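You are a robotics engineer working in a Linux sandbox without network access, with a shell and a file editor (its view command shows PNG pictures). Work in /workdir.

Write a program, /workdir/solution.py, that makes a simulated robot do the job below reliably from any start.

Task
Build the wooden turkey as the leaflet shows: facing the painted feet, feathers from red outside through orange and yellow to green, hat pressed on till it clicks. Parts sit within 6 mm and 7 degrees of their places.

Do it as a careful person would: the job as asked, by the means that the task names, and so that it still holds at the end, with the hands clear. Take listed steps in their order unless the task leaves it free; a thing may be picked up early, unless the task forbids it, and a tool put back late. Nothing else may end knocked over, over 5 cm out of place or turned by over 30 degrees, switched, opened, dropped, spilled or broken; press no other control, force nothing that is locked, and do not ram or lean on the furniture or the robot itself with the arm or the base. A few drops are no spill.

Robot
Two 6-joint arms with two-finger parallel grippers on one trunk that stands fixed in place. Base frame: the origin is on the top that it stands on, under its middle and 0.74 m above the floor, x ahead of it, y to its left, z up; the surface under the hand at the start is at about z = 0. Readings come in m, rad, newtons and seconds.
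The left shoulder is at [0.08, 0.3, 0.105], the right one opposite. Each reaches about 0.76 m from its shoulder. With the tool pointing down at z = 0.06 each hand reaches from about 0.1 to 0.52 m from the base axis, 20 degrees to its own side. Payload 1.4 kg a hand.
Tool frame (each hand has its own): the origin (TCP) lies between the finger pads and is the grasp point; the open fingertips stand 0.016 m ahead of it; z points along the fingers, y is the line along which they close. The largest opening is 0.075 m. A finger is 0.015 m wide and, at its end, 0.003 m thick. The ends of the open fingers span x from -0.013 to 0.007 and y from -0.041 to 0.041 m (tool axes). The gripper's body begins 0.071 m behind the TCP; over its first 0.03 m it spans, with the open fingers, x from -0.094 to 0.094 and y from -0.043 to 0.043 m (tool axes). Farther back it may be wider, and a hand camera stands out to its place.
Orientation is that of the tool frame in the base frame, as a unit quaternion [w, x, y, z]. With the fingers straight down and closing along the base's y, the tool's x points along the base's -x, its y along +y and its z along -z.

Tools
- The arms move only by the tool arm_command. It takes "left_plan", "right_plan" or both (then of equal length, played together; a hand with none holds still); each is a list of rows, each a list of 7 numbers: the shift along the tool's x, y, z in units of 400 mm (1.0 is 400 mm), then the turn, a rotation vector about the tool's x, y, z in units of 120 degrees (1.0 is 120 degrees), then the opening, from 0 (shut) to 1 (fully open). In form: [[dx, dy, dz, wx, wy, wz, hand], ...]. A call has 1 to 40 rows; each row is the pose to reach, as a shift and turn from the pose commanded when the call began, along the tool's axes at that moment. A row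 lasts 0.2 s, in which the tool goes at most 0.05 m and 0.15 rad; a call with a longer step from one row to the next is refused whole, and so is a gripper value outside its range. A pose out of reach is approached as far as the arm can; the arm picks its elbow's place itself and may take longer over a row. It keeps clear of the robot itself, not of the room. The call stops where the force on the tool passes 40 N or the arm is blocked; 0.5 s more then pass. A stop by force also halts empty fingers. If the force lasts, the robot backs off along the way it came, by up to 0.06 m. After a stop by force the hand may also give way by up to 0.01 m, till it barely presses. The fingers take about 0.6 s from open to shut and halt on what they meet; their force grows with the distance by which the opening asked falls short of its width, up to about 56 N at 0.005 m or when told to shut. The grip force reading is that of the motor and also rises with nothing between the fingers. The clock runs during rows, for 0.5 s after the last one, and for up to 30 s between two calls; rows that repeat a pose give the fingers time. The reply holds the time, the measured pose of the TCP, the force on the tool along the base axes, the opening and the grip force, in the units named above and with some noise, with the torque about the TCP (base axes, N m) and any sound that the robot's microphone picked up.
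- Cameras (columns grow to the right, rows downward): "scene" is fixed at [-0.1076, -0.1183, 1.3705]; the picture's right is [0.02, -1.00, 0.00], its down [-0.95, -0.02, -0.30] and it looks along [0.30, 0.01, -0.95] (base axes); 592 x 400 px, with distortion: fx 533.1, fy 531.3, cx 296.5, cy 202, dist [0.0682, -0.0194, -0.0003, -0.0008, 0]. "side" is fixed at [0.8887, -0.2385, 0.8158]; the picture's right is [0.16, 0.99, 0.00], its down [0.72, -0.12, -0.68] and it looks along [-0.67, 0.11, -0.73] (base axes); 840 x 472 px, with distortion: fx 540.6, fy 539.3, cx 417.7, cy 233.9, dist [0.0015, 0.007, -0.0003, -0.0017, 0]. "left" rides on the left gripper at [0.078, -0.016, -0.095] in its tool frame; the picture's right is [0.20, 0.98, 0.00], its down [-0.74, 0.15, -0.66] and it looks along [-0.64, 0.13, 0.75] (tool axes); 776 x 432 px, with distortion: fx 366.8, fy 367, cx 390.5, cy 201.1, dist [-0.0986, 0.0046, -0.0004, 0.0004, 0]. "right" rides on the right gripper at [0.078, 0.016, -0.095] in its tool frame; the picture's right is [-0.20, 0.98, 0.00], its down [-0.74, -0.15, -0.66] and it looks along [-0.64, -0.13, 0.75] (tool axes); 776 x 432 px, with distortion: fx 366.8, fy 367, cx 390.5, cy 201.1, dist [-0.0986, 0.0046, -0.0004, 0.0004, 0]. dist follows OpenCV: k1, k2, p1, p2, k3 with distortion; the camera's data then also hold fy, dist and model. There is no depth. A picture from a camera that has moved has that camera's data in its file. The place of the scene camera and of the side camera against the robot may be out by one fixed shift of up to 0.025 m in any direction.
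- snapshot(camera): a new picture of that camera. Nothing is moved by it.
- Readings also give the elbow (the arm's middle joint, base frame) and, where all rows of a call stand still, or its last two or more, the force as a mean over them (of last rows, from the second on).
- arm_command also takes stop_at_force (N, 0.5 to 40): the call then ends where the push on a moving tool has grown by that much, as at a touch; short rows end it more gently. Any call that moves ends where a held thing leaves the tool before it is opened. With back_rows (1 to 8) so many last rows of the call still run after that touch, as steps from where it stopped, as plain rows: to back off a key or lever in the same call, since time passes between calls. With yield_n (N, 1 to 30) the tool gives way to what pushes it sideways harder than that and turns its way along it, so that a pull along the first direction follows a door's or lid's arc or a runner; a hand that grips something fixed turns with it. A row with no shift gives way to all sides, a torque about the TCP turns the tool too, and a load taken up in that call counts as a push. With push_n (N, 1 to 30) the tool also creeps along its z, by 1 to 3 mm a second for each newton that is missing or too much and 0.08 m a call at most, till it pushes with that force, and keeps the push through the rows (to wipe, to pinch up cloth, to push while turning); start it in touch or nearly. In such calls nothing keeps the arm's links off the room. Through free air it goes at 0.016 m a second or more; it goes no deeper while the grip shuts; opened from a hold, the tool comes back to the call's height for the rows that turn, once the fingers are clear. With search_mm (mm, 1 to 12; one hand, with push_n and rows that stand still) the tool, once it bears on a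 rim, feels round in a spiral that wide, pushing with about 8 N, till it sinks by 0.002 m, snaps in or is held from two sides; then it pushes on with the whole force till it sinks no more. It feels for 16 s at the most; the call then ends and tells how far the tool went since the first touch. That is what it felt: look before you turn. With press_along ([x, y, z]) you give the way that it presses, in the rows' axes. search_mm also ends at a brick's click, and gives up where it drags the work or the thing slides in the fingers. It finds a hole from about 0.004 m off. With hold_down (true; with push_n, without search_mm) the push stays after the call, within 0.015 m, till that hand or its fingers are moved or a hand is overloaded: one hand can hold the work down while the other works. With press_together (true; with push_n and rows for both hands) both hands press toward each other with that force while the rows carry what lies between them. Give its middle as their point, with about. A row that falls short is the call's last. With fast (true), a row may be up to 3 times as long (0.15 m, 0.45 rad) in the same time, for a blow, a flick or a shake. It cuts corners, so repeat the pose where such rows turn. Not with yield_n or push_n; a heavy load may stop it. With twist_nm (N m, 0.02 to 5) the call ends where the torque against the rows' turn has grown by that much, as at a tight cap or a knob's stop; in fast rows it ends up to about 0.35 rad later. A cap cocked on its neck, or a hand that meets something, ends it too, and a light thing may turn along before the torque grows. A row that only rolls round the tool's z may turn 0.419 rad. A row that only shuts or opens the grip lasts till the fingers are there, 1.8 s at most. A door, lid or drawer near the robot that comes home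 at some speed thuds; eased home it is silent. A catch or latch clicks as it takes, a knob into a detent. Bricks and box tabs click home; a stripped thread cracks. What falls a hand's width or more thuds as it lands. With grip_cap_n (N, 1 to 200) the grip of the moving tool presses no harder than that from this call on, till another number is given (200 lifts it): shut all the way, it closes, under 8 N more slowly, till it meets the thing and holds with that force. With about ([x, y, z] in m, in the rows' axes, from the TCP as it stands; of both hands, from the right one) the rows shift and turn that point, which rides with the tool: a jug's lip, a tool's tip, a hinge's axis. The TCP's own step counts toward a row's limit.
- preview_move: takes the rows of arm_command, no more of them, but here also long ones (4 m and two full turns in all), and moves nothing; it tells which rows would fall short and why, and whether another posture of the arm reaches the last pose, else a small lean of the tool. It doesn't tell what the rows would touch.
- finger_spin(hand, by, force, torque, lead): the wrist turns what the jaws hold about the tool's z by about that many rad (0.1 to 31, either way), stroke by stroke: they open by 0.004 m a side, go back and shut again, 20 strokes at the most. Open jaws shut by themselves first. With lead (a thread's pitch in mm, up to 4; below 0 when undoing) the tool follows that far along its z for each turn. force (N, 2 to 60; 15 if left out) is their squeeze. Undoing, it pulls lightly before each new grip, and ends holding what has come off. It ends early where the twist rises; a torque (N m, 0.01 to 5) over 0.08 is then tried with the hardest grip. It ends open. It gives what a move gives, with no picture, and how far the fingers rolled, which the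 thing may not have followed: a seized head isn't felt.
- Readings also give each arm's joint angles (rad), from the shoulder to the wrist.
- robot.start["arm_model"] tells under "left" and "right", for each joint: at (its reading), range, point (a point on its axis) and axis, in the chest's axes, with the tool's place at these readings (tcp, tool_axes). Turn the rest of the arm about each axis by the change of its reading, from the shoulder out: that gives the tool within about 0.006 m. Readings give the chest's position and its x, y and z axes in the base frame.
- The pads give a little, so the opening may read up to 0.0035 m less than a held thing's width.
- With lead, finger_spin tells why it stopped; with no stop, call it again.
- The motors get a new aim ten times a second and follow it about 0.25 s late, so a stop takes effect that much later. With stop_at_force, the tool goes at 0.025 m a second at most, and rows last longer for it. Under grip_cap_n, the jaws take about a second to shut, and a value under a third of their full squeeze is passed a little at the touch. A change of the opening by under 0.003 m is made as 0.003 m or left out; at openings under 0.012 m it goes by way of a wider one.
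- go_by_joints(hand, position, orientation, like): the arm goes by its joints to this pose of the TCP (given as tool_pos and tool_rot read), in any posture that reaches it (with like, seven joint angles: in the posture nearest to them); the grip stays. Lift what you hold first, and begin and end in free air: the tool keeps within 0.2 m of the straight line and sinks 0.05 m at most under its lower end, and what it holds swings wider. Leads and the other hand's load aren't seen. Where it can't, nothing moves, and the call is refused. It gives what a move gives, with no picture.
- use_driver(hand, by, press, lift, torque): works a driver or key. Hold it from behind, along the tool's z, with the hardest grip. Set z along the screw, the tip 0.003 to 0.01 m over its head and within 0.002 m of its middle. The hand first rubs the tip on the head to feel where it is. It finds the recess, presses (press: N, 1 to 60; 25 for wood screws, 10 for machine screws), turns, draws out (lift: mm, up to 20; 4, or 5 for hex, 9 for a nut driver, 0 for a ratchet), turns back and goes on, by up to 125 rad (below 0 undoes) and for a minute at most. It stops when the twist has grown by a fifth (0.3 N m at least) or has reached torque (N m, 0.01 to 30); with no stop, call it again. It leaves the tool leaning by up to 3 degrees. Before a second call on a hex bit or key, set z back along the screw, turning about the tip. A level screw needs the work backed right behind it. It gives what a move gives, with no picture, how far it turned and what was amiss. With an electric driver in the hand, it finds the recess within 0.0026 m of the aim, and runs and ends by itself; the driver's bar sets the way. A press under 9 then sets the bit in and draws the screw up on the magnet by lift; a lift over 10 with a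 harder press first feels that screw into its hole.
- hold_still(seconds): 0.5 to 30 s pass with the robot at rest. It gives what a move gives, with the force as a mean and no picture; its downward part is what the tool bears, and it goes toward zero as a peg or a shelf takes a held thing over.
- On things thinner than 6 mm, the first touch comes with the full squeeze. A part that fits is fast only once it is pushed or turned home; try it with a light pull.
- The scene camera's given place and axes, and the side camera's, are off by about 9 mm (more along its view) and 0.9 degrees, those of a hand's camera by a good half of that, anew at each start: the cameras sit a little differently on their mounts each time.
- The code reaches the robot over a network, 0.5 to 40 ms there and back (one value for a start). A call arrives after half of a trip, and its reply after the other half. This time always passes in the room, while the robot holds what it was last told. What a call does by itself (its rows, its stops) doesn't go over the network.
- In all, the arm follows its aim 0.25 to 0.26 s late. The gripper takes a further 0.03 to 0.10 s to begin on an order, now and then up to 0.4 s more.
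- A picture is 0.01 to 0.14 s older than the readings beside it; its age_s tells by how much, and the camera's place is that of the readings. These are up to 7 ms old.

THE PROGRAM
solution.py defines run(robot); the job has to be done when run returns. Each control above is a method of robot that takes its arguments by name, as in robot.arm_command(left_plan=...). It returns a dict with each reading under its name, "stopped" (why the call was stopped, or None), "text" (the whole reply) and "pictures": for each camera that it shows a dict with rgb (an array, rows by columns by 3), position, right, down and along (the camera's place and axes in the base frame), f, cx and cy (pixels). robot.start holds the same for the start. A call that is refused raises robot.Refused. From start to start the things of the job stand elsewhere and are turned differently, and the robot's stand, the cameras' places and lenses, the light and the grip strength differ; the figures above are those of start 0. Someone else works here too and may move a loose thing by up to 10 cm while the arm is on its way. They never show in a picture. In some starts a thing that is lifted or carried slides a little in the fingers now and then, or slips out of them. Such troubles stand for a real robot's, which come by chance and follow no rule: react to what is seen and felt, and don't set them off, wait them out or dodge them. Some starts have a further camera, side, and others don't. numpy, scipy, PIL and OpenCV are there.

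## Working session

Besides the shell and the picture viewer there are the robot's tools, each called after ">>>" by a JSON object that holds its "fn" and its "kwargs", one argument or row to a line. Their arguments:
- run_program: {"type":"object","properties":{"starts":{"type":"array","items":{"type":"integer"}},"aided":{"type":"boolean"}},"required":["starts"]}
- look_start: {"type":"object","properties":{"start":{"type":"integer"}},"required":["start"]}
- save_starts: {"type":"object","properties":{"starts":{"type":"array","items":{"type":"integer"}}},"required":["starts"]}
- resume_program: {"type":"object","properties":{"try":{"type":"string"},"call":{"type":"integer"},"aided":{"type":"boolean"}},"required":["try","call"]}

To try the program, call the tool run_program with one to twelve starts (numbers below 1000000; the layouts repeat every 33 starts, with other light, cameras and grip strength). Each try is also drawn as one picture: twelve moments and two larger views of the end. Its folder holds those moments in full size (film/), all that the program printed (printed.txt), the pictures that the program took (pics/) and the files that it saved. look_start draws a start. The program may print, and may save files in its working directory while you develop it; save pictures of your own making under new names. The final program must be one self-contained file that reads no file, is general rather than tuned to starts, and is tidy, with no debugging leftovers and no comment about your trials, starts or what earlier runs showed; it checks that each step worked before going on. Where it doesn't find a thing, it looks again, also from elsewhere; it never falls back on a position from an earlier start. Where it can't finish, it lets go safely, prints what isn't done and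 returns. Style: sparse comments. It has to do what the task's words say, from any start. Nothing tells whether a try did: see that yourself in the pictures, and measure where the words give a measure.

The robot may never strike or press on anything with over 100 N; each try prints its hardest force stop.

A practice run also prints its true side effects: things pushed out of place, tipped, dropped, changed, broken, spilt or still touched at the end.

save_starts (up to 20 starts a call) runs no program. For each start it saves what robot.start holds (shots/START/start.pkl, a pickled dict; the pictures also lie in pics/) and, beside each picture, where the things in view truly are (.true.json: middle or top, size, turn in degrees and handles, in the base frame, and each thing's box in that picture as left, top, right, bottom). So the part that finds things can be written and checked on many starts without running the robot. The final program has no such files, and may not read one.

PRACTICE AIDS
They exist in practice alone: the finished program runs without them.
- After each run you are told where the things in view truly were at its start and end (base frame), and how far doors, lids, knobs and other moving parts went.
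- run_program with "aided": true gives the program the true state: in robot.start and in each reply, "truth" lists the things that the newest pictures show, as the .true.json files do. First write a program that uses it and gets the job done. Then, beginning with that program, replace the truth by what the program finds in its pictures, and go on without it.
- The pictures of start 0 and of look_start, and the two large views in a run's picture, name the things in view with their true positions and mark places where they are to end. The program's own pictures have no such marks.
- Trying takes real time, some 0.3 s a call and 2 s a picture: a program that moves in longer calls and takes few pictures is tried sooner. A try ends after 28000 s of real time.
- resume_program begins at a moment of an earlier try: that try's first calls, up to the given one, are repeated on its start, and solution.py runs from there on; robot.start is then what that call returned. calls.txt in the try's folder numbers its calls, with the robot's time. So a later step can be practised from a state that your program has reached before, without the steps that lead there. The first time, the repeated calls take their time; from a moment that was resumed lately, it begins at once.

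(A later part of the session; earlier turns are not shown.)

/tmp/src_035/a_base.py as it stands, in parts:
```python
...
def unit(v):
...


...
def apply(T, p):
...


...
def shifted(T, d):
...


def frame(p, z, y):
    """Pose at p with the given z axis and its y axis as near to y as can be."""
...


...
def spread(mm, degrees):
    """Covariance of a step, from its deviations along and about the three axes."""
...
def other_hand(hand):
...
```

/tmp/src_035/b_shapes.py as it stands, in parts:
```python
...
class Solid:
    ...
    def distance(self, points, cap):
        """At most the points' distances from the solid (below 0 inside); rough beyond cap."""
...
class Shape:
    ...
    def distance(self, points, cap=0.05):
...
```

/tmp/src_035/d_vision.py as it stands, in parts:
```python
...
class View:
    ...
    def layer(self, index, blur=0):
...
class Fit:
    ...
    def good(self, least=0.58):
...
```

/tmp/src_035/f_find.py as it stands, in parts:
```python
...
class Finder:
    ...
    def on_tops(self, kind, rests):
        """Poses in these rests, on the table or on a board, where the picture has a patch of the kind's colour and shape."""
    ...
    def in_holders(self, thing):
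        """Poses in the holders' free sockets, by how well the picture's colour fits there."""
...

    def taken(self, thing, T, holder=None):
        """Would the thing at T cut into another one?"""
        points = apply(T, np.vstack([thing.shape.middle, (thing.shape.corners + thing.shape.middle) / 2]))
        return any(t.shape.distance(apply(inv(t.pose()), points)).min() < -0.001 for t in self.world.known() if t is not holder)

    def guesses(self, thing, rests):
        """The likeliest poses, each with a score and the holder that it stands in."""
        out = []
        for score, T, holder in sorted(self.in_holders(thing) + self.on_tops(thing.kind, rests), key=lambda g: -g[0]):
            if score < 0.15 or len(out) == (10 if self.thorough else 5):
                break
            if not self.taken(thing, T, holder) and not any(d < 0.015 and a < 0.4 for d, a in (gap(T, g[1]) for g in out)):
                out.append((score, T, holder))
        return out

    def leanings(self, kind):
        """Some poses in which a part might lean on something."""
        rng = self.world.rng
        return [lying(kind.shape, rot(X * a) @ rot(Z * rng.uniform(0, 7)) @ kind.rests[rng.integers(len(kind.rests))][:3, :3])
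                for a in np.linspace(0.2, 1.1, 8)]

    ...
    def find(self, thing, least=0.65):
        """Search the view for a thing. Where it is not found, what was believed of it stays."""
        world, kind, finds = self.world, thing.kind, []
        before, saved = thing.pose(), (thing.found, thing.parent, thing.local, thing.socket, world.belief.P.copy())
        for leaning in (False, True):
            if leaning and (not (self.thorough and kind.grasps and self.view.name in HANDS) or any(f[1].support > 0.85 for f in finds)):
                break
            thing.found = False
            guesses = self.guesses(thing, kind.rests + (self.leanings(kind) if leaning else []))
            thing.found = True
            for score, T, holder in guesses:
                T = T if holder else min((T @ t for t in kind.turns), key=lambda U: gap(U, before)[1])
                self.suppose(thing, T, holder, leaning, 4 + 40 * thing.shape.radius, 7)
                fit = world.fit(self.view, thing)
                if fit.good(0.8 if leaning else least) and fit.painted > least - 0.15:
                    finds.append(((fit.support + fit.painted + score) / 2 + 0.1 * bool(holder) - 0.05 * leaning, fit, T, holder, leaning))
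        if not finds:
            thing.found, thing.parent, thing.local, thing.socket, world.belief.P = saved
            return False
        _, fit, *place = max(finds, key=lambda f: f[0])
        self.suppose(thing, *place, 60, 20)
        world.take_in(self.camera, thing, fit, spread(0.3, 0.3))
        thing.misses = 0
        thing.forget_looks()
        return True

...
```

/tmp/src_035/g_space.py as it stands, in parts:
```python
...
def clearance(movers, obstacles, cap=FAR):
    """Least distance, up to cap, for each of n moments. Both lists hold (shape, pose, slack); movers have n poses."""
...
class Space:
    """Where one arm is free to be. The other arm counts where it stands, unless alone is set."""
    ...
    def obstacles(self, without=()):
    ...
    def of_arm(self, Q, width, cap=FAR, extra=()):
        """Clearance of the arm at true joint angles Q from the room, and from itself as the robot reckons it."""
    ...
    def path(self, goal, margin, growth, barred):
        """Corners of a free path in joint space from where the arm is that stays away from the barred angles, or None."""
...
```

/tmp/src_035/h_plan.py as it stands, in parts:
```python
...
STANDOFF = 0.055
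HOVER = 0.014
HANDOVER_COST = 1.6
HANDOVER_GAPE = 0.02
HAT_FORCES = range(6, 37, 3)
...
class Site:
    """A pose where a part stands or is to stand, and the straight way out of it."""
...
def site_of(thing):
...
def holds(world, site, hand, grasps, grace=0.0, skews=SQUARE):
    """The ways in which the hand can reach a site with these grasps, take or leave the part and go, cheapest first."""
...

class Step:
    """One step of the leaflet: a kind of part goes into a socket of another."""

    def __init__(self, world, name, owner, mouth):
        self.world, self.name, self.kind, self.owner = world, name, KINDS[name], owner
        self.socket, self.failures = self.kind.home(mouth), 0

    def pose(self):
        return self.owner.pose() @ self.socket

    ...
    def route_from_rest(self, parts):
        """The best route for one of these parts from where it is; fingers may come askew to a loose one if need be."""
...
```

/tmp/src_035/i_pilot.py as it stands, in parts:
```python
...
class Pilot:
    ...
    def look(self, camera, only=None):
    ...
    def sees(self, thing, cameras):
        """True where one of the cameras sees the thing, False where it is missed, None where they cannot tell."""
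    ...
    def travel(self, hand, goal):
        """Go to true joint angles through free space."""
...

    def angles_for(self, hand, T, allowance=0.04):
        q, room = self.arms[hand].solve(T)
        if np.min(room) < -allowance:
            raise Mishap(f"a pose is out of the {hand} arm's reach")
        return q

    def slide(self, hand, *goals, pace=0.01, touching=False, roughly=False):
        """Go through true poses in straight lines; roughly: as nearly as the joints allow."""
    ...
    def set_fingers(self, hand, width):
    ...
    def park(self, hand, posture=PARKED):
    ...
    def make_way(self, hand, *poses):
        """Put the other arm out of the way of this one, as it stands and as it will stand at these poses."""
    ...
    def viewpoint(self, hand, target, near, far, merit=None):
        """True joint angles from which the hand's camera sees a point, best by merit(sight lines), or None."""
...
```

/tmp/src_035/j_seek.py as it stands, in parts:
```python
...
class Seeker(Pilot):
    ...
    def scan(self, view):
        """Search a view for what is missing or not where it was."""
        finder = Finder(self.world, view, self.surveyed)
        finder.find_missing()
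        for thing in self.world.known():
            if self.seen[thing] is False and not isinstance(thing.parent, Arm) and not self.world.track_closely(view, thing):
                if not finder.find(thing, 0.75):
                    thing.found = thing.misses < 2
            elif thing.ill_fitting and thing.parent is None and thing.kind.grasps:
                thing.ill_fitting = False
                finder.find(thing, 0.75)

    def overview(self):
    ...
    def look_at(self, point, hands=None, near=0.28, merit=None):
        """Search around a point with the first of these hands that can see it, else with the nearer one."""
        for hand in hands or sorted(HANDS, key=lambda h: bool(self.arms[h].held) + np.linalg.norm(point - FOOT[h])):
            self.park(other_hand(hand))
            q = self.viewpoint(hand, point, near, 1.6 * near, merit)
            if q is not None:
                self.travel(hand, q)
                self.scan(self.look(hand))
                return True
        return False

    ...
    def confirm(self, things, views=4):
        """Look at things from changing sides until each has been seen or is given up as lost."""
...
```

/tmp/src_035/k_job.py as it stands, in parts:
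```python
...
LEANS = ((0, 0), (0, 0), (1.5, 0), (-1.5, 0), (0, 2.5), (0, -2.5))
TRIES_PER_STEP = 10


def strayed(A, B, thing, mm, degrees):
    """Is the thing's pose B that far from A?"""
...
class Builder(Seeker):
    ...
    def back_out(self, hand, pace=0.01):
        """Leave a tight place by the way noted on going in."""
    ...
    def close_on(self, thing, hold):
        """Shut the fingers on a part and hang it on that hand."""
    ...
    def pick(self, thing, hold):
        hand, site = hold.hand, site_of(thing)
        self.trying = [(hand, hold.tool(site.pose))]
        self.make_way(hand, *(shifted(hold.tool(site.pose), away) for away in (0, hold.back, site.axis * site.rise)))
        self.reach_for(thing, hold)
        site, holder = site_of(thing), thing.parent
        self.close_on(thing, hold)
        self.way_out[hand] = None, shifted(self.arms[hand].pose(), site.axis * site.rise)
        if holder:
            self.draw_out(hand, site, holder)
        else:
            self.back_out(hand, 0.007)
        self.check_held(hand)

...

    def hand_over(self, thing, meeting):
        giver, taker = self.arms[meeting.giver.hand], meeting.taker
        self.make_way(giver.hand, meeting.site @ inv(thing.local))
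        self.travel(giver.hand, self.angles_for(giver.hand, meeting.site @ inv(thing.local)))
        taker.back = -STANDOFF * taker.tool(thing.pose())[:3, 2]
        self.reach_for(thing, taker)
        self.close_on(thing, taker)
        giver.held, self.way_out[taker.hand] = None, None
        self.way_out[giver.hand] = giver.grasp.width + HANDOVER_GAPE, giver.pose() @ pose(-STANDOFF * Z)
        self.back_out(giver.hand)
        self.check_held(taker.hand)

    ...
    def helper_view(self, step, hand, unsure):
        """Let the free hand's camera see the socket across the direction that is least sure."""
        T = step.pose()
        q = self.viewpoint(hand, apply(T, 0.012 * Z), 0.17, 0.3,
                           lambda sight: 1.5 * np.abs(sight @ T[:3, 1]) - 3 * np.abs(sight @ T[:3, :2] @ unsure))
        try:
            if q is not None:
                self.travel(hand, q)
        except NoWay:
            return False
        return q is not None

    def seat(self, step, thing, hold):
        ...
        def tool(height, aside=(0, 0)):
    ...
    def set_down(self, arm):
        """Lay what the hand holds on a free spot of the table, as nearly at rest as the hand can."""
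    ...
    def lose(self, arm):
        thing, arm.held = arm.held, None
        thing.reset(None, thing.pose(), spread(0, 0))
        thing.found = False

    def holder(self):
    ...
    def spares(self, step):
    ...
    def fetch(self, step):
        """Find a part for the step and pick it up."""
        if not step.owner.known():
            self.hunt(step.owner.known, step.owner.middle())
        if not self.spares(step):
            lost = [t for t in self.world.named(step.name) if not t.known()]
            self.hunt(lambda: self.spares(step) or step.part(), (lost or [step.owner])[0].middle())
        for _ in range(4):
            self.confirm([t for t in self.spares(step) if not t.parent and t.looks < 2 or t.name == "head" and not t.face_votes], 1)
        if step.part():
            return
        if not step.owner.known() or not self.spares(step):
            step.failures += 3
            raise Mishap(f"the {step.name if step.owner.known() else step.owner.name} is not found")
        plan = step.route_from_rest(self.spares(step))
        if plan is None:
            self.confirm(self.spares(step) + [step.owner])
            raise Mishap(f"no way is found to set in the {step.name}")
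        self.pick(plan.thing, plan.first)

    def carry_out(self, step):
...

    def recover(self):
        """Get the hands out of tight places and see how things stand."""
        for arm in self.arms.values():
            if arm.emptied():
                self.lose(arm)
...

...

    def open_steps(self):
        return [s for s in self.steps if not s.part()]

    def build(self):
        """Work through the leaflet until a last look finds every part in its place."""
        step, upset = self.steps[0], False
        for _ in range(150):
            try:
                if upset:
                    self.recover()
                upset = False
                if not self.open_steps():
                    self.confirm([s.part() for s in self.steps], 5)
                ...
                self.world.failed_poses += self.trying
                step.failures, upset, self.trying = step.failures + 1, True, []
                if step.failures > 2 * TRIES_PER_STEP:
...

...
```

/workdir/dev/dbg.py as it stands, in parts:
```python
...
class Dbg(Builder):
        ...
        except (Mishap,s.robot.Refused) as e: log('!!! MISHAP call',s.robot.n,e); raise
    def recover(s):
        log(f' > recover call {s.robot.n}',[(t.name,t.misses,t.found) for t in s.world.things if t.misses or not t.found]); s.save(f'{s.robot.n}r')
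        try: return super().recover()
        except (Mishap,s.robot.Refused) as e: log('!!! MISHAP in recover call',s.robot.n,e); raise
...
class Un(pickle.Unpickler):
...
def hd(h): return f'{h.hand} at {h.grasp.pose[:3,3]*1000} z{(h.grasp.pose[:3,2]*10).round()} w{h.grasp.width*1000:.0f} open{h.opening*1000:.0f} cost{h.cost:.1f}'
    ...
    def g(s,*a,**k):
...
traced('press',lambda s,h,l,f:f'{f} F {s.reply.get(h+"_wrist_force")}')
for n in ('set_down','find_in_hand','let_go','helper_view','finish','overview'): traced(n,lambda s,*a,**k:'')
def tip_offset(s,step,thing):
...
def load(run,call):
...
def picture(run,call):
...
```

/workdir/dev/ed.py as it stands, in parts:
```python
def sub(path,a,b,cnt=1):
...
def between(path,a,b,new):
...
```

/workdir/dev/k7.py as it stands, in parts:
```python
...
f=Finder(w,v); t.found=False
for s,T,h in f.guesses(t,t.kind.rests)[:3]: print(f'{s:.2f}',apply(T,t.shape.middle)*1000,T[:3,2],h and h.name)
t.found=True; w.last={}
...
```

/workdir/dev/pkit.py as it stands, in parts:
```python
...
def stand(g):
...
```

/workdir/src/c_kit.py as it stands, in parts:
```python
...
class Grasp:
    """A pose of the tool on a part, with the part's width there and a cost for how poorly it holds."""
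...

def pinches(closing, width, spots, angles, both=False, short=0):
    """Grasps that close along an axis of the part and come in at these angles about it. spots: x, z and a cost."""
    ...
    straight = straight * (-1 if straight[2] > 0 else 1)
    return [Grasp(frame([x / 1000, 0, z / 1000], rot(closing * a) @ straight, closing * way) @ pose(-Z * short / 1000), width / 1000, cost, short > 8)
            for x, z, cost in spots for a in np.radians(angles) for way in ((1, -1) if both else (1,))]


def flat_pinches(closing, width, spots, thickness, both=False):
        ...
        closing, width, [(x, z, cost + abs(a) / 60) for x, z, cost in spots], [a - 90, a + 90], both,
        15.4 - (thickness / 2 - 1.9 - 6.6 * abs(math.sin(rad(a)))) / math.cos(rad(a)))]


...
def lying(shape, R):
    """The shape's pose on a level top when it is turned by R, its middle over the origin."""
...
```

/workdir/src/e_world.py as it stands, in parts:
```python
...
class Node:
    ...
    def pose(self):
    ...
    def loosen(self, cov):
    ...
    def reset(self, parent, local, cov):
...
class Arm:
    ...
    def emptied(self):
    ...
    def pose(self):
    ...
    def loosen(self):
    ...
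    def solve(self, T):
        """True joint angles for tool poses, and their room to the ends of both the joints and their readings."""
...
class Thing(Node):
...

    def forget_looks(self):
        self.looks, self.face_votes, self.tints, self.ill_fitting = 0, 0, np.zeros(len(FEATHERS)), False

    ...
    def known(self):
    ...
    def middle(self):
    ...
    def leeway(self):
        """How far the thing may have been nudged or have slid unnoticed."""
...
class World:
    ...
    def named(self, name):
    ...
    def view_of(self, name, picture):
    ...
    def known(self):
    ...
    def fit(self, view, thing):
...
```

```bash
cd /workdir; python3 - <<'EOF'
import sys; sys.path.insert(0,'dev')
from ed import *
sub('src/c_kit.py',"def pinches(closing, width, spots, angles, both=False, short=0):","def pinches(closing, width, spots, angles, both=False, short=0, shallow=False):")
sub('src/c_kit.py','''    return [Grasp(frame([x / 1000, 0, z / 1000], rot(closing * a) @ straight, closing * way) @ pose(-Z * short / 1000), width / 1000, cost, short > 8)
            for x, z, cost in spots for a in np.radians(angles) for way in ((1, -1) if both else (1,))]
''','''    return [Grasp(frame([x / 1000, 0, z / 1000], rot(closing * a) @ straight, closing * way) @ pose(-Z * short / 1000),
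                  width / 1000, cost, shallow)
            for x, z, cost in spots for a in np.radians(angles) for way in ((1, -1) if both else (1,))]
''')
sub('src/c_kit.py',"6.6 * abs(math.sin(rad(a)))) / math.cos(rad(a)))]","6.6 * abs(math.sin(rad(a)))) / math.cos(rad(a)), thickness < 10)]")
sub('src/k_job.py','''        site, holder = site_of(thing), thing.parent
        self.close_on(thing, hold)
''','''        site, holder = site_of(thing), thing.parent
        if hold.grasp.shallow and not holder:
            self.slide(hand, shifted(hold.tool(site.pose), -GROUNDING * Z), pace=0.003, touching=True)
        self.close_on(thing, hold)
''')
sub('src/k_job.py',"TRIES_PER_STEP = 10\n","GROUNDING = 0.0045\nTRIES_PER_STEP = 10\n")
between('src/k_job.py','    def recover(self):','    def open_steps','''    def recover(self, trouble):
        """Get the hands out of tight places and see how things stand."""
        for arm in self.arms.values():
            if arm.emptied():
                self.lose(arm)
        for arm in sorted(self.arms.values(), key=lambda a: bool(a.held)):
            self.back_out(arm.hand)
        if self.holder() and not isinstance(trouble, (NoWay, Barred)):
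            self.measure_in_hand(self.holder())
        if self.doubted():
            for hand in HANDS:
                self.scan(self.look(hand))
        doubted = self.doubted()
        if doubted or not all(t.found for t in self.world.things):
            self.overview()
            self.confirm(doubted)

    def doubted(self):
        return [t for t in self.world.known() if t.misses and not isinstance(t.parent, Arm)]

    def measure_in_hand(self, arm):
        """Show a part that may have slid in the fingers to the other hand's camera; put it down if it is not found."""
        thing, helper = arm.held, other_hand(arm.hand)
        self.park(arm.hand)
        self.visit(helper, self.viewpoint(helper, thing.middle(), 0.16, 0.3, lambda sight: 4 * np.abs(sight @ arm.pose()[:3, 1])))
        for size in (1, 4, 10):
            thing.loosen(size * thing.leeway())
            across, along = self.sees(thing, [helper]), self.sees(thing, [arm.hand])
            if across or across is None and along is not False:
                return
        self.set_down(arm)

''')
sub('src/k_job.py','''        q = self.viewpoint(hand, apply(T, 0.012 * Z), 0.17, 0.3,
                           lambda sight: 1.5 * np.abs(sight @ T[:3, 1]) - 3 * np.abs(sight @ T[:3, :2] @ unsure))
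        try:
            if q is not None:
                self.travel(hand, q)
        except NoWay:
            return False
        return q is not None
''','''        return self.visit(hand, self.viewpoint(hand, apply(T, 0.012 * Z), 0.17, 0.3, lambda sight: (
            1.5 * np.abs(sight @ T[:3, 1]) - 3 * np.abs(sight @ T[:3, :2] @ unsure))))
''')
sub('src/i_pilot.py','''    def angles_for(self''','''    def visit(self, hand, goal):
        """Travel to a goal if there is one and a way to it."""
        try:
            if goal is not None:
                self.travel(hand, goal)
        except NoWay:
            return False
        return goal is not None

    def angles_for(self''')
sub('src/j_seek.py','''            q = self.viewpoint(hand, point, near, 1.6 * near, merit)
            if q is not None:
                self.travel(hand, q)
                self.scan''','''            if self.visit(hand, self.viewpoint(hand, point, near, 1.6 * near, merit)):
                self.scan''')
sub('src/k_job.py','''        step, upset = self.steps[0], False
        for _ in range(150):
            try:
                if upset:
                    self.recover()
                upset = False
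''','''        step, upset = self.steps[0], None
        for _ in range(150):
            try:
                if upset:
                    self.recover(upset)
                upset = None
''')
sub('src/k_job.py',"step.failures + 1, True, []","step.failures + 1, trouble, []")
sub('dev/dbg.py',"def recover(s):","def recover(s,trouble=None):")
sub('dev/dbg.py',"super().recover()","super().recover(trouble)")
sub('dev/dbg.py',"'find_in_hand'","'measure_in_hand','nudge'")
EOF
grep -n "look_at" src/*.py
```

```text
src/j_seek.py:32:    def look_at(self, point, hands=None, near=0.28, merit=None):
src/j_seek.py:53:                self.look_at(target.middle(), [hand])
src/j_seek.py:63:            if self.look_at(np.mean([t.middle() for t in things], 0), near=0.22, merit=lambda sight: 2 * sight @ side):
src/j_seek.py:76:            self.look_at(spot)
src/k_job.py:249:                    self.look_at(poses[k, :3, 3])
src/k_job.py:290:            self.look_at(step.pose()[:3, 3], near=0.22)
```

```bash
cd /workdir; python3 - <<'EOF'
import sys; sys.path.insert(0,'dev')
from ed import *
sub('src/h_plan.py','''class Step:
''','''def pushed(shape, T, point, way):
    """The poses through which a loose part goes when a point of it is pushed along a level way."""
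    gyration, poses = 0.55 * shape.radius, [T]
    for share in np.arange(8) / 8:
        middle = apply(poses[-1], shape.middle)
        lever = np.cross(Z, point + share * way - middle) / gyration
        slip = (way - lever * (lever @ way) / (1 + lever @ lever)) / 8
        poses.append(pose(middle + slip, rot(Z * (lever @ slip) / gyration)) @ pose(-middle) @ poses[-1])
    return np.array(poses)


def settled(thing, T):
    """The pose at rest on the table that is nearest to T."""
    up = max((T[:3, :3] @ (rest @ t)[2, :3] for rest in thing.kind.rests for t in thing.kind.turns), key=lambda v: v[2])
    R = rot(unit(np.cross(up, Z)) * math.acos(min(up[2], 1))) @ T[:3, :3]
    return shifted(lying(thing.shape, R), apply(T, thing.shape.middle) * [1, 1, 0])


def poke(world, thing, hand, point, way):
    """The tool's pose from which the shut fingers can come down beside a point of a part and push it, or None."""
    arm, rng, tools = world.arms[hand], world.rng, []
    for depth in np.repeat([0.008, 0.003, -0.002], 25):
        down = unit(rng.normal(size=3) * [0.25, 0.25, 0] - Z)
        tip = np.append((point - 0.018 * unit(way))[:2], max(point[2] - depth, 0.002) + 0.007 * math.hypot(*down[:2]))
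        tools.append(frame(tip - 0.0154 * down, down, rng.normal(size=3)))
    tools, space = np.array(tools), Space(world, hand, alone=True, ignore=[thing])
    for offset in (0 * Z, 0.02 * Z, POKE_HEIGHT * Z, 0.4 * way, 0.7 * way, way + 0.018 * unit(way), way + POKE_HEIGHT * Z):
        Q, room = arm.solve(shifted(tools, offset))
        tools, Q = tools[room > 0.15], Q[room > 0.15]
        if len(tools):
            tools = tools[space.of_arm(Q, 0, 0.01, [] if offset[:2].any() else [(thing.shape, thing.pose(), 0.004)]) > 0.0012]
        if not len(tools):
            return None
    return tools[np.argmin(tools[:, 2, 3] + 0.1 * tools[:, 2, 2])]


def shove(world, thing):
    """A push that leaves a loose part freer, best where it can be gripped: hand, tool pose, way and the part's pose after it."""
    T, rng, options, best = thing.pose(), world.rng, [], None
    points, others = apply(T, thing.shape.probes), Space(world, "left", alone=True, ignore=[thing]).obstacles()[1:]
    for _ in range(300):
        way = rot(Z * rng.uniform(0, 2 * math.pi)) @ X
        lane = points[np.abs((points - rng.choice(points)) @ np.cross(Z, way)) < 0.005]
        front = lane[lane @ way < (lane @ way).min() + 0.004]
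        point, way = front[front[:, 2].argmin()], way * rng.uniform(0.02, 0.06)
        poses = pushed(thing.shape, T, point, way)
        poses = np.concatenate([poses, [settled(thing, poses[-1])]])
        clear = clearance([(thing.shape, poses, 0)], others)
        if clear[:-1].min() > min(clear[0], 0.003) - 0.001:
            end = poses[-1 if clear[-1] > 0 else -2]
            reach = min(np.linalg.norm((apply(end, thing.shape.middle) - foot - 0.27 * X)[:2]) for foot in FOOT.values())
            options.append((0.3 * reach - max(clear[-1], 0) + 0.01 * rng.random(), point, way, end))
    for _, point, way, end in sorted(options, key=lambda o: o[0])[:60]:
        for hand in sorted(HANDS, key=lambda h: np.linalg.norm(point - FOOT[h])):
            tool = poke(world, thing, hand, point, way)
            if tool is not None:
                if any(h.cost < 6 for taker in HANDS for h in holds(world, Site(thing, end), taker, thing.kind.grasps)):
                    return hand, tool, way, end
                best = best or (hand, tool, way, end)
                break
    return best


class Step:
''')
sub('src/h_plan.py',"HOVER = 0.014\n","HOVER = 0.014\nPOKE_HEIGHT = 0.05\n")
sub('src/e_world.py','''    def forget_looks(self):''','''    def mislay(self, T):
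        """The thing has to be found anew; it may be near T."""
        self.reset(None, T, spread(0, 0))
        self.found = False

    def forget_looks(self):''')
sub('src/k_job.py','''        thing, arm.held = arm.held, None
        thing.reset(None, thing.pose(), spread(0, 0))
        thing.found = False
''','''        thing, arm.held = arm.held, None
        thing.mislay(thing.pose())
''')
sub('src/k_job.py','''    def hand_over(self''','''    def nudge(self, thing):
        """Push a loose part that cannot be gripped as it lies."""
        push, planned = shove(self.world, thing), thing.pose()
        if push is None:
            return
        hand, start, way, end = push
        self.set_fingers(hand, 0)
        self.make_way(hand, start, shifted(start, way))
        self.travel(hand, self.angles_for(hand, shifted(start, POKE_HEIGHT * Z)))
        if self.sees(thing, [hand]) is False or strayed(planned, thing.pose(), thing, 10, 10):
            return
        start = shifted(start, thing.middle() - apply(planned, thing.shape.middle) - 0.002 * Z)
        self.way_out[hand] = None, shifted(start, way + POKE_HEIGHT * Z)
        thing.mislay(end)
        self.slide(hand, shifted(start, 0.02 * Z), start, pace=0.005, touching=True)
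        self.slide(hand, shifted(start, way + 0.016 * unit(way)), pace=0.005, touching=True)
        self.back_out(hand)
        self.look_at(thing.middle(), near=0.22)

    def hand_over(self''')
sub('src/k_job.py','''            self.confirm(self.spares(step) + [step.owner])
''','''            self.confirm(self.spares(step) + [step.owner])
            for thing in [t for t in self.spares(step) if not t.parent and step.failures][:1]:
                self.nudge(thing)
''')
EOF
cat > dev/k10.py <<'EOF'
import os,sys; os.environ['OMP_NUM_THREADS']='1'; os.chdir('/tmp'); sys.path.insert(0,'/workdir/dev')
from dbg import *
run,call,name=sys.argv[1:4]
b=load(run,call); W=b.world
step=next(s for s in b.open_steps() if s.name==name)
t=[t for t in b.spares(step) if not t.parent][0]
t0=time.time(); p=step.route_from_rest([t]); print('route',p and (p.cost,hd(p.first),len(p.meetings)),time.time()-t0)
for k in range(2):
    t0=time.time(); r=shove(W,t)
    if r: print(r[0],'tool',r[1][:3,3]*1000,r[1][:3,2]*10,'way',r[2]*1000,'from',t.middle()*1000,t.pose()[:3,2]*10,'to',apply(r[3],t.shape.middle)*1000,r[3][:3,2]*10,[len(holds(W,Site(t,r[3]),h,t.kind.grasps)) for h in HANDS],time.time()-t0)
    else: print(None,time.time()-t0)
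EOF
python3 dev/k10.py 035_start20 101 body; grep "MISHAP.*no way\|pick call.*\(red\|orange\|green\).*, *[0-9]\.\|=== step 7" runs/035_start21/log.txt | head -3;  grep -B3 "MISHAP.*no way" runs/035_start23/log.txt | grep "MISHAP\|===" | head; ls runs/035_start21/state_7[89]* runs/035_start23/state_[4-7]*
```

```text
route None 0.51523756980896
right tool [ 207.7 -437.7   46.1] [-1.1  0.2 -9.9] way [13.5 27.6  0. ] from [ 266.3 -400.1   38.4] [10.  -0.4 -0.3] to [ 284.2 -389.7   38.4] [ 9.4 -3.5 -0.3] [0, 1] 2.037278175354004
right tool [ 241.2 -464.9   51.6] [  0.5  -0.1 -10. ] way [27.1 40.4  0. ] from [ 266.3 -400.1   38.4] [10.  -0.4 -0.3] to [ 279.1 -357.5   17.9] [ 9.7  2.4 -0. ] [0, 0] 3.085937976837158
=== step 7 red call 756 t=892.5 real 1313
=== step 7 red call 786 t=923.5 real 1348
!!! MISHAP call 797 no way is found to set in the red
!!! MISHAP call 568 no way is found to set in the red
!!! MISHAP call 571 no way is found to set in the red
!!! MISHAP call 576 no way is found to set in the red
runs/035_start21/state_780r.pkl
runs/035_start21/state_786.pkl
runs/035_start21/state_797.pkl
runs/035_start21/state_797r.pkl
runs/035_start23/state_430.pkl
runs/035_start23/state_456r.pkl
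runs/035_start23/state_462.pkl
runs/035_start23/state_563.pkl
runs/035_start23/state_568.pkl
runs/035_start23/state_568r.pkl
runs/035_start23/state_571.pkl
runs/035_start23/state_571r.pkl
runs/035_start23/state_576.pkl
runs/035_start23/state_576r.pkl
runs/035_start23/state_585r.pkl
runs/035_start23/state_589.pkl
runs/035_start23/state_63.pkl
runs/035_start23/state_659.pkl
runs/035_start23/state_754.pkl
runs/035_start23/state_782r.pkl
runs/035_start23/state_788.pkl
```

```bash
cd /workdir; python3 dev/k10.py 035_start21 797 red; python3 dev/k10.py 035_start23 571 red; python3 dev/k10.py 035_start23 171 wing; python3 dev/k10.py 035_start22 932 orange 2>&1 | tail -3; dev/stub "state=('035_start20',101),limit=2"
```

```text
route (np.float64(11.518512036598228), 'left at [ 0.  15.6 98. ] z[ 0. -9. -5.] w33 open41 cost5.5', 3) 2.120713472366333
None 2.287959098815918
None 2.2808916568756104
route (np.float64(8.174216891610826), 'left at [  0.  -15.6   1. ] z[ 0.  9. -5.] w9 open39 cost5.1', 1) 0.7355341911315918
None 1.7654659748077393
None 1.7284431457519531
route (np.float64(6.9860349878290195), 'right at [15.  14.3 16.2] z[  0. -10.   0.] w32 open62 cost2.4', 2) 1.1671483516693115
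right tool [ 482.  -347.    17.8] [  0.3  -0.5 -10. ] way [-58.8  12.    0. ] from [ 458.6 -343.     3. ] [-9.8 -1.7 -0. ] to [ 399.9 -331.2    3. ] [-9.8 -2.  -0. ] [0, 7] 0.3176281452178955
right tool [ 482.4 -346.2   17.7] [  0.1  -0.5 -10. ] way [-57.    9.1   0. ] from [ 458.6 -343.     3. ] [-9.8 -1.7 -0. ] to [ 401.7 -333.8    3. ] [-9.9 -1.6 -0. ] [0, 7] 0.30457592010498047
route (np.float64(6.284708747323366), 'left at [  0.  -15.6 -17. ] z[0. 9. 5.] w9 open39 cost3.5', 1) 1.165905475616455
left tool [244.7  88.1  40.7] [ 3.  -4.5 -8.4] way [31.1 51.   0. ] from [287.6 161.5  25. ] [-4.1 -9.1 -0. ] to [311.4 215.3  25. ] [-3.  -9.5 -0. ] [2, 0] 0.6430292129516602
left tool [261.   79.9  40.2] [ 1.3  0.6 -9.9] way [12.7 52.1  0. ] from [287.6 161.5  25. ] [-4.1 -9.1 -0. ] to [303.8 212.4  25. ] [-4.6 -8.9 -0. ] [5, 1] 0.7693755626678467
```

>>> {"fn": "resume_program", "kwargs": {
  "try": "035_start20",
  "call": 101
}}

```text
start 20: the program ran to its end; ended at 415 s after 249 calls; force stops 0; side effects: none; picture: runs/036_start20/film.png
truly, at the start (base frame, m): turkey stand middle [0.274, -0.159, 0.013], turned -79.0 degrees; tail block middle [0.414, -0.502, 0.069], turned -89.0 degrees; turkey body middle [0.193, -0.412, 0.053], turned -88.0 degrees; turkey wing middle [0.264, -0.489, 0.032], turned 91.0 degrees; turkey wing middle [0.266, -0.598, 0.032], turned -89.0 degrees; turkey head middle [0.113, -0.529, 0.009], turned -159.0 degrees; red feather middle [0.148, 0.133, 0.076], turned -97.0 degrees; orange feather middle [0.247, 0.202, 0.076], turned -97.0 degrees; yellow feather middle [0.227, 0.042, 0.076], turned -97.0 degrees; green feather middle [0.155, 0.187, 0.076], turned -97.0 degrees; yellow feather middle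 [0.241, 0.149, 0.076], turned -97.0 degrees; orange feather middle [0.142, 0.079, 0.076], turned -97.0 degrees; red feather middle [0.234, 0.095, 0.076], turned -97.0 degrees; turkey hat middle [0.418, 0.039, 0.015], turned 101.0 degrees; turkey leaflet middle [0.604, -0.177, 0.133], turned -83.0 degrees; feather holder middle [0.19, 0.128, 0.011], turned -97.0 degrees
truly, at the end (base frame, m): turkey stand middle [0.274, -0.159, 0.013], turned -79.0 degrees; tail block middle [0.318, -0.15, 0.069], turned 101.0 degrees; turkey body middle [0.26, -0.162, 0.065], turned -78.0 degrees; turkey wing middle [0.268, -0.49, 0.032], turned 81.0 degrees; turkey wing middle [0.266, -0.598, 0.032], turned -89.0 degrees; turkey head middle [0.113, -0.529, 0.009], turned -159.0 degrees; red feather middle [0.148, 0.133, 0.076], turned -97.0 degrees; orange feather middle [0.247, 0.202, 0.076], turned -97.0 degrees; yellow feather middle [0.227, 0.042, 0.076], turned -97.0 degrees; green feather middle [0.155, 0.187, 0.076], turned -97.0 degrees; yellow feather middle [0.241, 0.149, 0.076], turned -97.0 degrees; orange feather middle [0.142, 0.079, 0.076], turned -97.0 degrees; red feather middle [0.234, 0.095, 0.076], turned -97.0 degrees; turkey hat middle [0.418, 0.039, 0.015], turned 101.0 degrees; feather holder middle [0.19, 0.128, 0.011], turned -97.0 degrees; parts holder middle [0.34, -0.543, 0.013], turned -89.0 degrees
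body: no way is found to set in the body
body: no way is found to set in the body
body: no way is found to set in the body
body: no way is found to set in the body
body: no way is found to set in the body
body: no way is found to set in the body
body: no way is found to set in the body
body: no way is found to set in the body
Not done: the hat's click
```

```bash
cd /workdir; W=170 dev/L 036_start20 | grep -v "fingers [lr]" | grep -v "confirm call [0-9]* \[\]" | grep "nudge\|FOUND\|MISHAP\|pick\|hand_over\|seat\|SHIFT\|END\|REPLY" | head -50
```

```text
 > nudge call 104 
  SHIFT 109 head on table [-0.6  2.  -9.9] 180deg
  FOUND body in right at [ 271.1 -361.2   17.9] z [ 1.  0. -0.] in None was None
!!! MISHAP call 118 no way is found to set in the body
 > nudge call 127 
  FOUND body in right at [ 287.8 -343.2   18. ] z [1.  0.1 0. ] in None was None
!!! MISHAP call 139 no way is found to set in the body
 > nudge call 148 
  FOUND body in right at [ 307.  -344.9   17.9] z [1.  0.1 0. ] in None was None
!!! MISHAP call 162 no way is found to set in the body
 > nudge call 171 
  FOUND body in right at [ 314.9 -332.6   17.9] z [-1.   0.1 -0. ] in None was None
!!! MISHAP call 183 no way is found to set in the body
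  FOUND body in right at [ 309.1 -332.7   17.9] z [1.  0.2 0. ] in None was [ 314.9 -332.6   18. ]
 > nudge call 198 
  FOUND body in right at [ 312.9 -330.8   18. ] z [1.  0.3 0. ] in None was None
!!! MISHAP call 210 no way is found to set in the body
 > nudge call 219 
  FOUND body in right at [ 322.  -334.9   17.9] z [ 0.9  0.4 -0. ] in None was None
!!! MISHAP call 231 no way is found to set in the body
 > nudge call 240 
  FOUND body in right at [ 316.2 -326.    17.9] z [0.9 0.5 0. ] in None was None
!!! MISHAP call 252 no way is found to set in the body
 > nudge call 261 
  FOUND body in right at [ 327.7 -320.8   17.9] z [ 0.8  0.6 -0. ] in None was None
!!! MISHAP call 273 no way is found to set in the body
 > pick call 279 body [ 328.4 -322.2   17.9] right at [ 0.   0.  -8.5] z[ 0. 10. -0.] w40 open70 cost4.2 
  SHIFT 297 body in hand [ 1.5 -0.3 -4.4] 5deg
 > hand_over call 297 body to left at [-13.    0.   64.5] z[ 5.  0. -9.] w36 open56 cost0.0 site [404.3 137.8 380.3]
 > seat call 320 body left at [-11.7   0.   63.2] z[ 5.  0. -9.] w36 open52 cost0.7
END tail 0.5mm 0.2deg
END body 0.5mm 0.2deg
```

```bash
cd /workdir; cat > dev/topview.py <<'EOF'
import cv2,numpy as np
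def topview(W,extra=(),centre=(0.3,0),half=0.3,path='/tmp/m.jpg',size=700):
    from a_base import apply
    im=np.full((size,size,3),255,np.uint8); px=lambda P:np.rint(np.column_stack([centre[1]-P[:,1],centre[0]-P[:,0]])/half*size/2+size/2).astype(np.int32)
    for shape,T,c in [(t.shape,t.pose(),(0,0,0)) for t in W.known()]+list(extra):
        for s in shape.solids: cv2.polylines(im,[cv2.convexHull(px(apply(T,s.corners)))],True,c,1)
    cv2.imwrite(path,im); return im
EOF
cat > /tmp/t.py <<'EOF'
import os,sys; os.environ['OMP_NUM_THREADS']='1'; os.chdir('/tmp'); sys.path.insert(0,'/workdir/dev')
from dbg import *
from topview import *
ims=[]
for run,call in (('035_start21',797),('035_start23',571)):
    b=load(run,call); W=b.world; t=[t for t in W.named('red') if not t.parent][0]
    others=Space(W,'left',alone=True,ignore=[t]).obstacles()[1:]
    print(t.middle()*1000,t.pose()[:3,1],[round(clearance([(t.shape,t.pose()[None],0)],[o])[0]*1000,1) for o in others])
    ims.append(topview(W,[(t.shape,t.pose(),(0,0,255))],t.middle(),0.25,size=500))
cv2.imwrite('/tmp/m.jpg',np.hstack(ims))
EOF
python3 /tmp/t.py
```

```text
[436.6  87.8   3. ] [ 0. -0. -1.] [np.float64(30.0), np.float64(30.0), np.float64(30.0), np.float64(30.0), np.float64(30.0), np.float64(30.0), np.float64(30.0), np.float64(8.9), np.float64(2.3), np.float64(30.0), np.float64(30.0), np.float64(30.0), np.float64(30.0), np.float64(30.0), np.float64(30.0), np.float64(30.0), np.float64(30.0), np.float64(29.6), np.float64(30.0), np.float64(30.0), np.float64(30.0)]
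[320.3   0.7   2.6] [ 0.2  0.1 -1. ] [np.float64(30.0), np.float64(30.0), np.float64(30.0), np.float64(30.0), np.float64(30.0), np.float64(8.0), np.float64(30.0), np.float64(-10.9), np.float64(30.0), np.float64(30.0), np.float64(30.0), np.float64(30.0), np.float64(30.0), np.float64(30.0), np.float64(30.0), np.float64(30.0), np.float64(30.0), np.float64(30.0), np.float64(30.0), np.float64(13.0), np.float64(30.0)]
```

View /tmp/m.jpg

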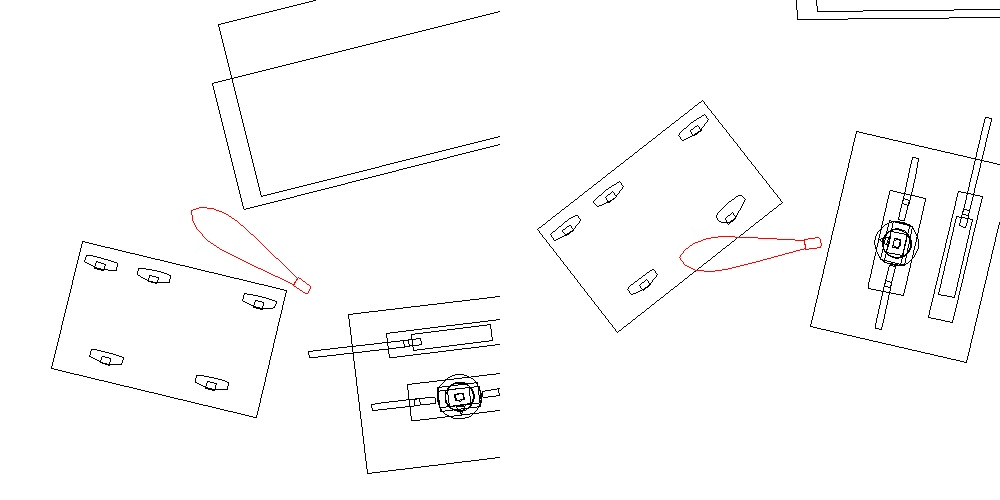

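```bash
cd /workdir; python3 - <<'EOF'
import sys; sys.path.insert(0,'dev')
from ed import *
between('src/f_find.py','    def taken(self','    def leanings','''    def taken(self, thing, T, holder=None):
        """Would the thing at T cut into another one?"""
        points = apply(T, np.vstack([thing.shape.middle, 0.65 * thing.shape.corners + 0.35 * thing.shape.middle]))
        return any(t.shape.distance(apply(inv(t.pose()), points)).min() < -0.001 for t in self.world.known() if t not in (holder, thing))

    def guesses(self, thing, leaning):
        """The likeliest poses, each with a score and the holder that it stands in. Leaning ones are lifted onto what they meet."""
        out, rests = [], thing.kind.rests + (self.leanings(thing.kind) if leaning else [])
        for score, T, holder in sorted(self.in_holders(thing) + self.on_tops(thing.kind, rests), key=lambda g: -g[0]):
            if score < 0.15 or len(out) == (10 if self.thorough else 5):
                break
            nearer = unit((self.camera.pose() - T)[:3, 3])
            lifted = (shifted(T, nearer * d) for d in np.arange(4 if leaning and not holder else 1) * 0.01)
            T = next((U for U in lifted if not self.taken(thing, U, holder)), None)
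            if T is not None and not any(d < 0.015 and a < 0.4 for d, a in (gap(T, g[1]) for g in out)):
                out.append((score, T, holder))
        return out

''')
sub('src/f_find.py',"self.guesses(thing, kind.rests + (self.leanings(kind) if leaning else []))","self.guesses(thing, leaning)")
sub('src/f_find.py',"if fit.good(0.8 if leaning else least) and fit.painted > least - 0.15:",
 "if fit.good(0.8 if leaning else least) and fit.painted > least - 0.15 and not self.taken(thing, self.camera.pose() @ fit.pose, holder):")
sub('src/j_seek.py',"            elif thing.ill_fitting and thing.parent is None and thing.kind.grasps:","            elif thing.parent is None and thing.kind.grasps and (thing.ill_fitting or self.seen[thing] and finder.taken(thing, thing.pose())):")
sub('src/h_plan.py',"0.55 * shape.radius","0.75 * shape.radius")
sub('src/h_plan.py',"rng.uniform(0.02, 0.06)","rng.uniform(0.025, 0.07)")
between('src/h_plan.py','    for _, point, way, end in sorted(options','class Step','''    for _, point, way, end in sorted(options, key=lambda o: o[0]):
        for hand in sorted(HANDS, key=lambda h: np.linalg.norm(point - FOOT[h])):
            tool = poke(world, thing, hand, point, way)
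            if tool is not None:
                grips = [h for taker in HANDS for h in holds(world, Site(thing, end), taker, thing.kind.grasps)]
                pushes.append((sum(math.exp(-h.cost / 2) for h in grips), hand, tool, way, end))
                break
        if len(pushes) == 25:
            break
    return max(pushes, key=lambda p: p[0])[1:] if pushes else None


''')
sub('src/h_plan.py',"T, rng, options, best = thing.pose(), world.rng, [], None","T, rng, options, pushes = thing.pose(), world.rng, [], []")
sub('src/h_plan.py',"0.01 * rng.random()","0.03 * rng.random()")
sub('dev/k7.py',"f.guesses(t,t.kind.rests)","f.guesses(t,False)")
EOF
for c in 96 99 102; do python3 dev/k7.py 035_start24 91 $c body | tail -1; done; python3 dev/k10.py 035_start20 101 body; python3 dev/k10.py 035_start21 797 red;  grep -A14 "DROPPING red" runs/035_start23/log.txt | cut -c1-150; grep "FOUND red" runs/035_start23/log.txt
```

```text
False [] [ 166.7 -509.9  161.8] [-1.9  3.7  9.1] 0.31038088875300723 2.6s
False [] [ 166.7 -509.9  161.8] [-1.9  3.7  9.1] 0.31038088875300723 1.3s
False ['16', '15', '23', '45', '22', '35', '25', '28', '32'] [ 166.7 -509.9  161.8] [-1.9  3.7  9.1] 0.31038088875300723 3.1s
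route None 0.43321967124938965
right tool [ 253.7 -463.3   55.4] [ -0.2   0.7 -10. ] way [-28.1  47.2   0. ] from [ 266.3 -400.1   38.4] [10.  -0.4 -0.3] to [ 261.2 -372.2   38.4] [ 8.1 -5.8 -0.3] [0, 1] 1.2652313709259033
right tool [ 292.2 -466.2   48.2] [  0.1   0.5 -10. ] way [ 2.3 47.2  0. ] from [ 266.3 -400.1   38.4] [10.  -0.4 -0.3] to [ 253.9 -364.6   17.9] [ 9.5  3.1 -0. ] [0, 1] 1.2998361587524414
route (np.float64(11.518512036598228), 'left at [ 0.  15.6 98. ] z[ 0. -9. -5.] w33 open41 cost5.5', 3) 1.6858842372894287
left tool [485.7 165.3  18.6] [ 0.2 -2.3 -9.7] way [-13.1 -21.9   0. ] from [436.6  87.8   3. ] [ 5.7  8.2 -0. ] to [422.5  66.5   3. ] [ 5.8  8.1 -0. ] [0, 0] 1.4783666133880615
None 1.1552064418792725
  DROPPING red call 450 at [251.6 -27.3 188.7]
!!! MISHAP call 456 the red has slipped out of the fingers
 > recover call 456 []
 > overview call 456 
  look 461 scene wing?(90/90,10,s0,x0)(90/90,10,s0,x0)(100/100,10,s1,x0) orange+(52/52,25,s0,x0)(52/52,25,s0,x0)(100/100,27,s2,x2) [14 seen]
  FOUND red in scene at [312.8   0.1   3. ] z [-0.2  1.   0. ] in None was None
  look 462 side  [15 seen]
 > confirm call 462 []
=== step 6 red call 462 t=519.0 real 677
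 > confirm call 462 ['red']
  SHIFT 465 red on table [-5.4 -1.2 -0.1] 7deg
  look 465 left red+(19/18,165,s1,x6)(17/16,160,s1,x6)(84/84,176,s11,x9) [6 seen]
 > confirm call 465 ['red']
  SHIFT 470 red on table [15.3 -3.4  0.1] 10deg
  look 470 right red+(24/22,186,s1,x2)(24/22,187,s1,x1)(78/61,139,s10,x8) [12 seen]
  FOUND red in scene at [312.8   0.1   3. ] z [-0.2  1.   0. ] in None was None
  FOUND red in left at [308.9  -0.   16.1] z [-0.2  1.   0.2] in None was [309.   -0.3   3.2]
```

```bash
cd /workdir; sed -n 1,94p src/d_vision.py; cat > /tmp/t.py <<'EOF'
import os,sys; os.environ['OMP_NUM_THREADS']='1'; os.chdir('/tmp'); sys.path.insert(0,'/workdir/dev')
from dbg import *
b=load('035_start24',91); w=b.world; ims=[]
for c in (96,92):
    v=w.view_of(*picture('035_start24',c)); L=v.layer(PAINTS.index('body'))
    im=np.hstack([np.clip(v.rgb[...,::-1],0,255).astype(np.uint8),cv2.cvtColor((L*255).astype(np.uint8),cv2.COLOR_GRAY2BGR)]); ims.append(cv2.resize(im,(1200,int(1200*im.shape[0]/im.shape[1]))))
cv2.imwrite('/tmp/m.jpg',np.vstack(ims))
EOF
python3 /tmp/t.py
```

```text
from c_kit import *

# ---------------------------------------------------------------- pictures

# Per paint, against the table's grey: log(R/G) and log(G/B), the direction in which they vary, their spread
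# along and across it, log brightness and its spread.
COLOURS = np.array([
    [0.00, 0.00, 60, 0.05, 0.03, -0.15, 0.40],
    [-0.04, -0.06, 55, 0.06, 0.035, -0.90, 0.28],
    [0.21, 0.11, 42, 0.07, 0.03, -0.50, 0.35],
    [0.15, 0.30, 62, 0.06, 0.03, -0.05, 0.38],
    [0.30, 0.24, 60, 0.09, 0.035, -0.55, 0.38],
    [0.32, 0.36, 68, 0.09, 0.035, -0.20, 0.38],
    [0.04, 0.09, 62, 0.07, 0.03, 0.10, 0.38],
    [0.82, 0.08, 8, 0.22, 0.09, -0.70, 0.45],
    [0.55, 0.64, 60, 0.15, 0.06, -0.45, 0.42],
    [0.19, 0.90, 85, 0.21, 0.06, -0.35, 0.42],
    [-0.20, 0.42, 115, 0.14, 0.10, -0.55, 0.42],
    [0.00, -0.02, 60, 0.05, 0.03, 0.35, 0.22]])


def colour_table():
    u, v, light = np.meshgrid(np.linspace(-0.8, 1.8, 105), np.linspace(-0.6, 2.0, 105), np.linspace(-2, 1, 16), indexing="ij")
    odds = []
    for cu, cv, direction, along, across, level, shading in COLOURS:
        d = math.cos(rad(direction)), math.sin(rad(direction))
        a, b = (u - cu) * d[0] + (v - cv) * d[1], (v - cv) * d[0] - (u - cu) * d[1]
        odds.append((1 + ((a / along) ** 2 + (b / across) ** 2 + ((light - level) / shading) ** 2) / 6) ** -4.5)
    odds = np.array(odds).reshape(len(COLOURS), -1)
    return (odds / (0.35 * odds.sum(0) + 0.65 * odds.max(0) + 0.002)).astype(np.float32)


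COLOUR_TABLE = colour_table()
MODEL_ERROR = 0.0003


class View:
    """One picture, with its lens and maps of how well each pixel fits each paint."""

    def __init__(self, name, picture, balance):
        self.name = name
        self.rgb = picture["rgb"].astype(np.float32)
        self.height, self.width = self.rgb.shape[:2]
        self.f = np.array([picture["f"], picture.get("fy", picture["f"])])
        self.centre = np.array([picture["cx"], picture["cy"]])
        self.dist = np.asarray(picture.get("dist", np.zeros(5)), float)
        axes = np.column_stack([picture["right"], picture["down"], picture["along"]])
        self.given = pose(picture["position"], Rotation.from_matrix(axes).as_matrix())
        log = np.log(cv2.GaussianBlur(self.rgb, (0, 0), 0.7) + 10)
        u, v, light = log[..., 0] - log[..., 1], log[..., 1] - log[..., 2], log.mean(-1)
        plain = ((np.hypot(u - 0.05, v - 0.05) < 0.17) & (light > 4.3))[::4, ::4]
        if plain.sum() > 200:
            balance += plain.mean() * np.array([np.median(m[::4, ::4][plain]) for m in (u, v, light)] + [1])
        u0, v0, light0 = balance[:3] / balance[3]
        cells = [np.clip(np.rint((m - low) / size), 0, top).astype(np.int32)
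                 for m, low, size, top in ((u, u0 - 0.8, 0.025, 104), (v, v0 - 0.6, 0.025, 104), (light, light0 - 2, 0.2, 15))]
        self.cell = (cells[0] * 105 + cells[1]) * 16 + cells[2]
        self.light, self.warmth = light, u + v - np.float32(u0 + v0)
        self.cache = {}

    def layer(self, index, blur=0):
        if (index, blur) not in self.cache:
            if blur:
                self.cache[index, blur] = cv2.GaussianBlur(self.layer(index), (0, 0), blur)
            else:
                self.cache[index, blur] = self.light * 2.5 if index == LIGHT else COLOUR_TABLE[index][self.cell]
        return self.cache[index, blur]

    def bend(self, xy):
        k1, k2, p1, p2, k3 = self.dist
        x, y = xy[..., 0], xy[..., 1]
        r2 = np.minimum(x * x + y * y, 2.5)
        g = 1 + r2 * (k1 + r2 * (k2 + r2 * k3))
        return np.stack([x * g + 2 * p1 * x * y + p2 * (r2 + 2 * x * x), y * g + 2 * p2 * x * y + p1 * (r2 + 2 * y * y)], -1)

    def pixel(self, points):
        return self.bend(points[..., :2] / np.maximum(points[..., 2:], 1e-3)) * self.f + self.centre

    def ray(self, pixels):
        goal = (np.asarray(pixels, float) - self.centre) / self.f
        xy = goal.copy()
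        for _ in range(14):
            xy += goal - self.bend(xy)
        return np.concatenate([xy, np.ones(xy.shape[:-1] + (1,))], -1)

    def inside(self, pixels, border=3):
        return ((pixels >= border) & (pixels <= [self.width - 1 - border, self.height - 1 - border])).all(-1)

    @staticmethod
    def read(image, pixels):
        flat = pixels.reshape(len(pixels), -1, 2).astype(np.float32)
        out = cv2.remap(image, flat, None, cv2.INTER_LINEAR, borderMode=cv2.BORDER_REPLICATE)
        return out.reshape(pixels.shape[:-1] + image.shape[2:])
```

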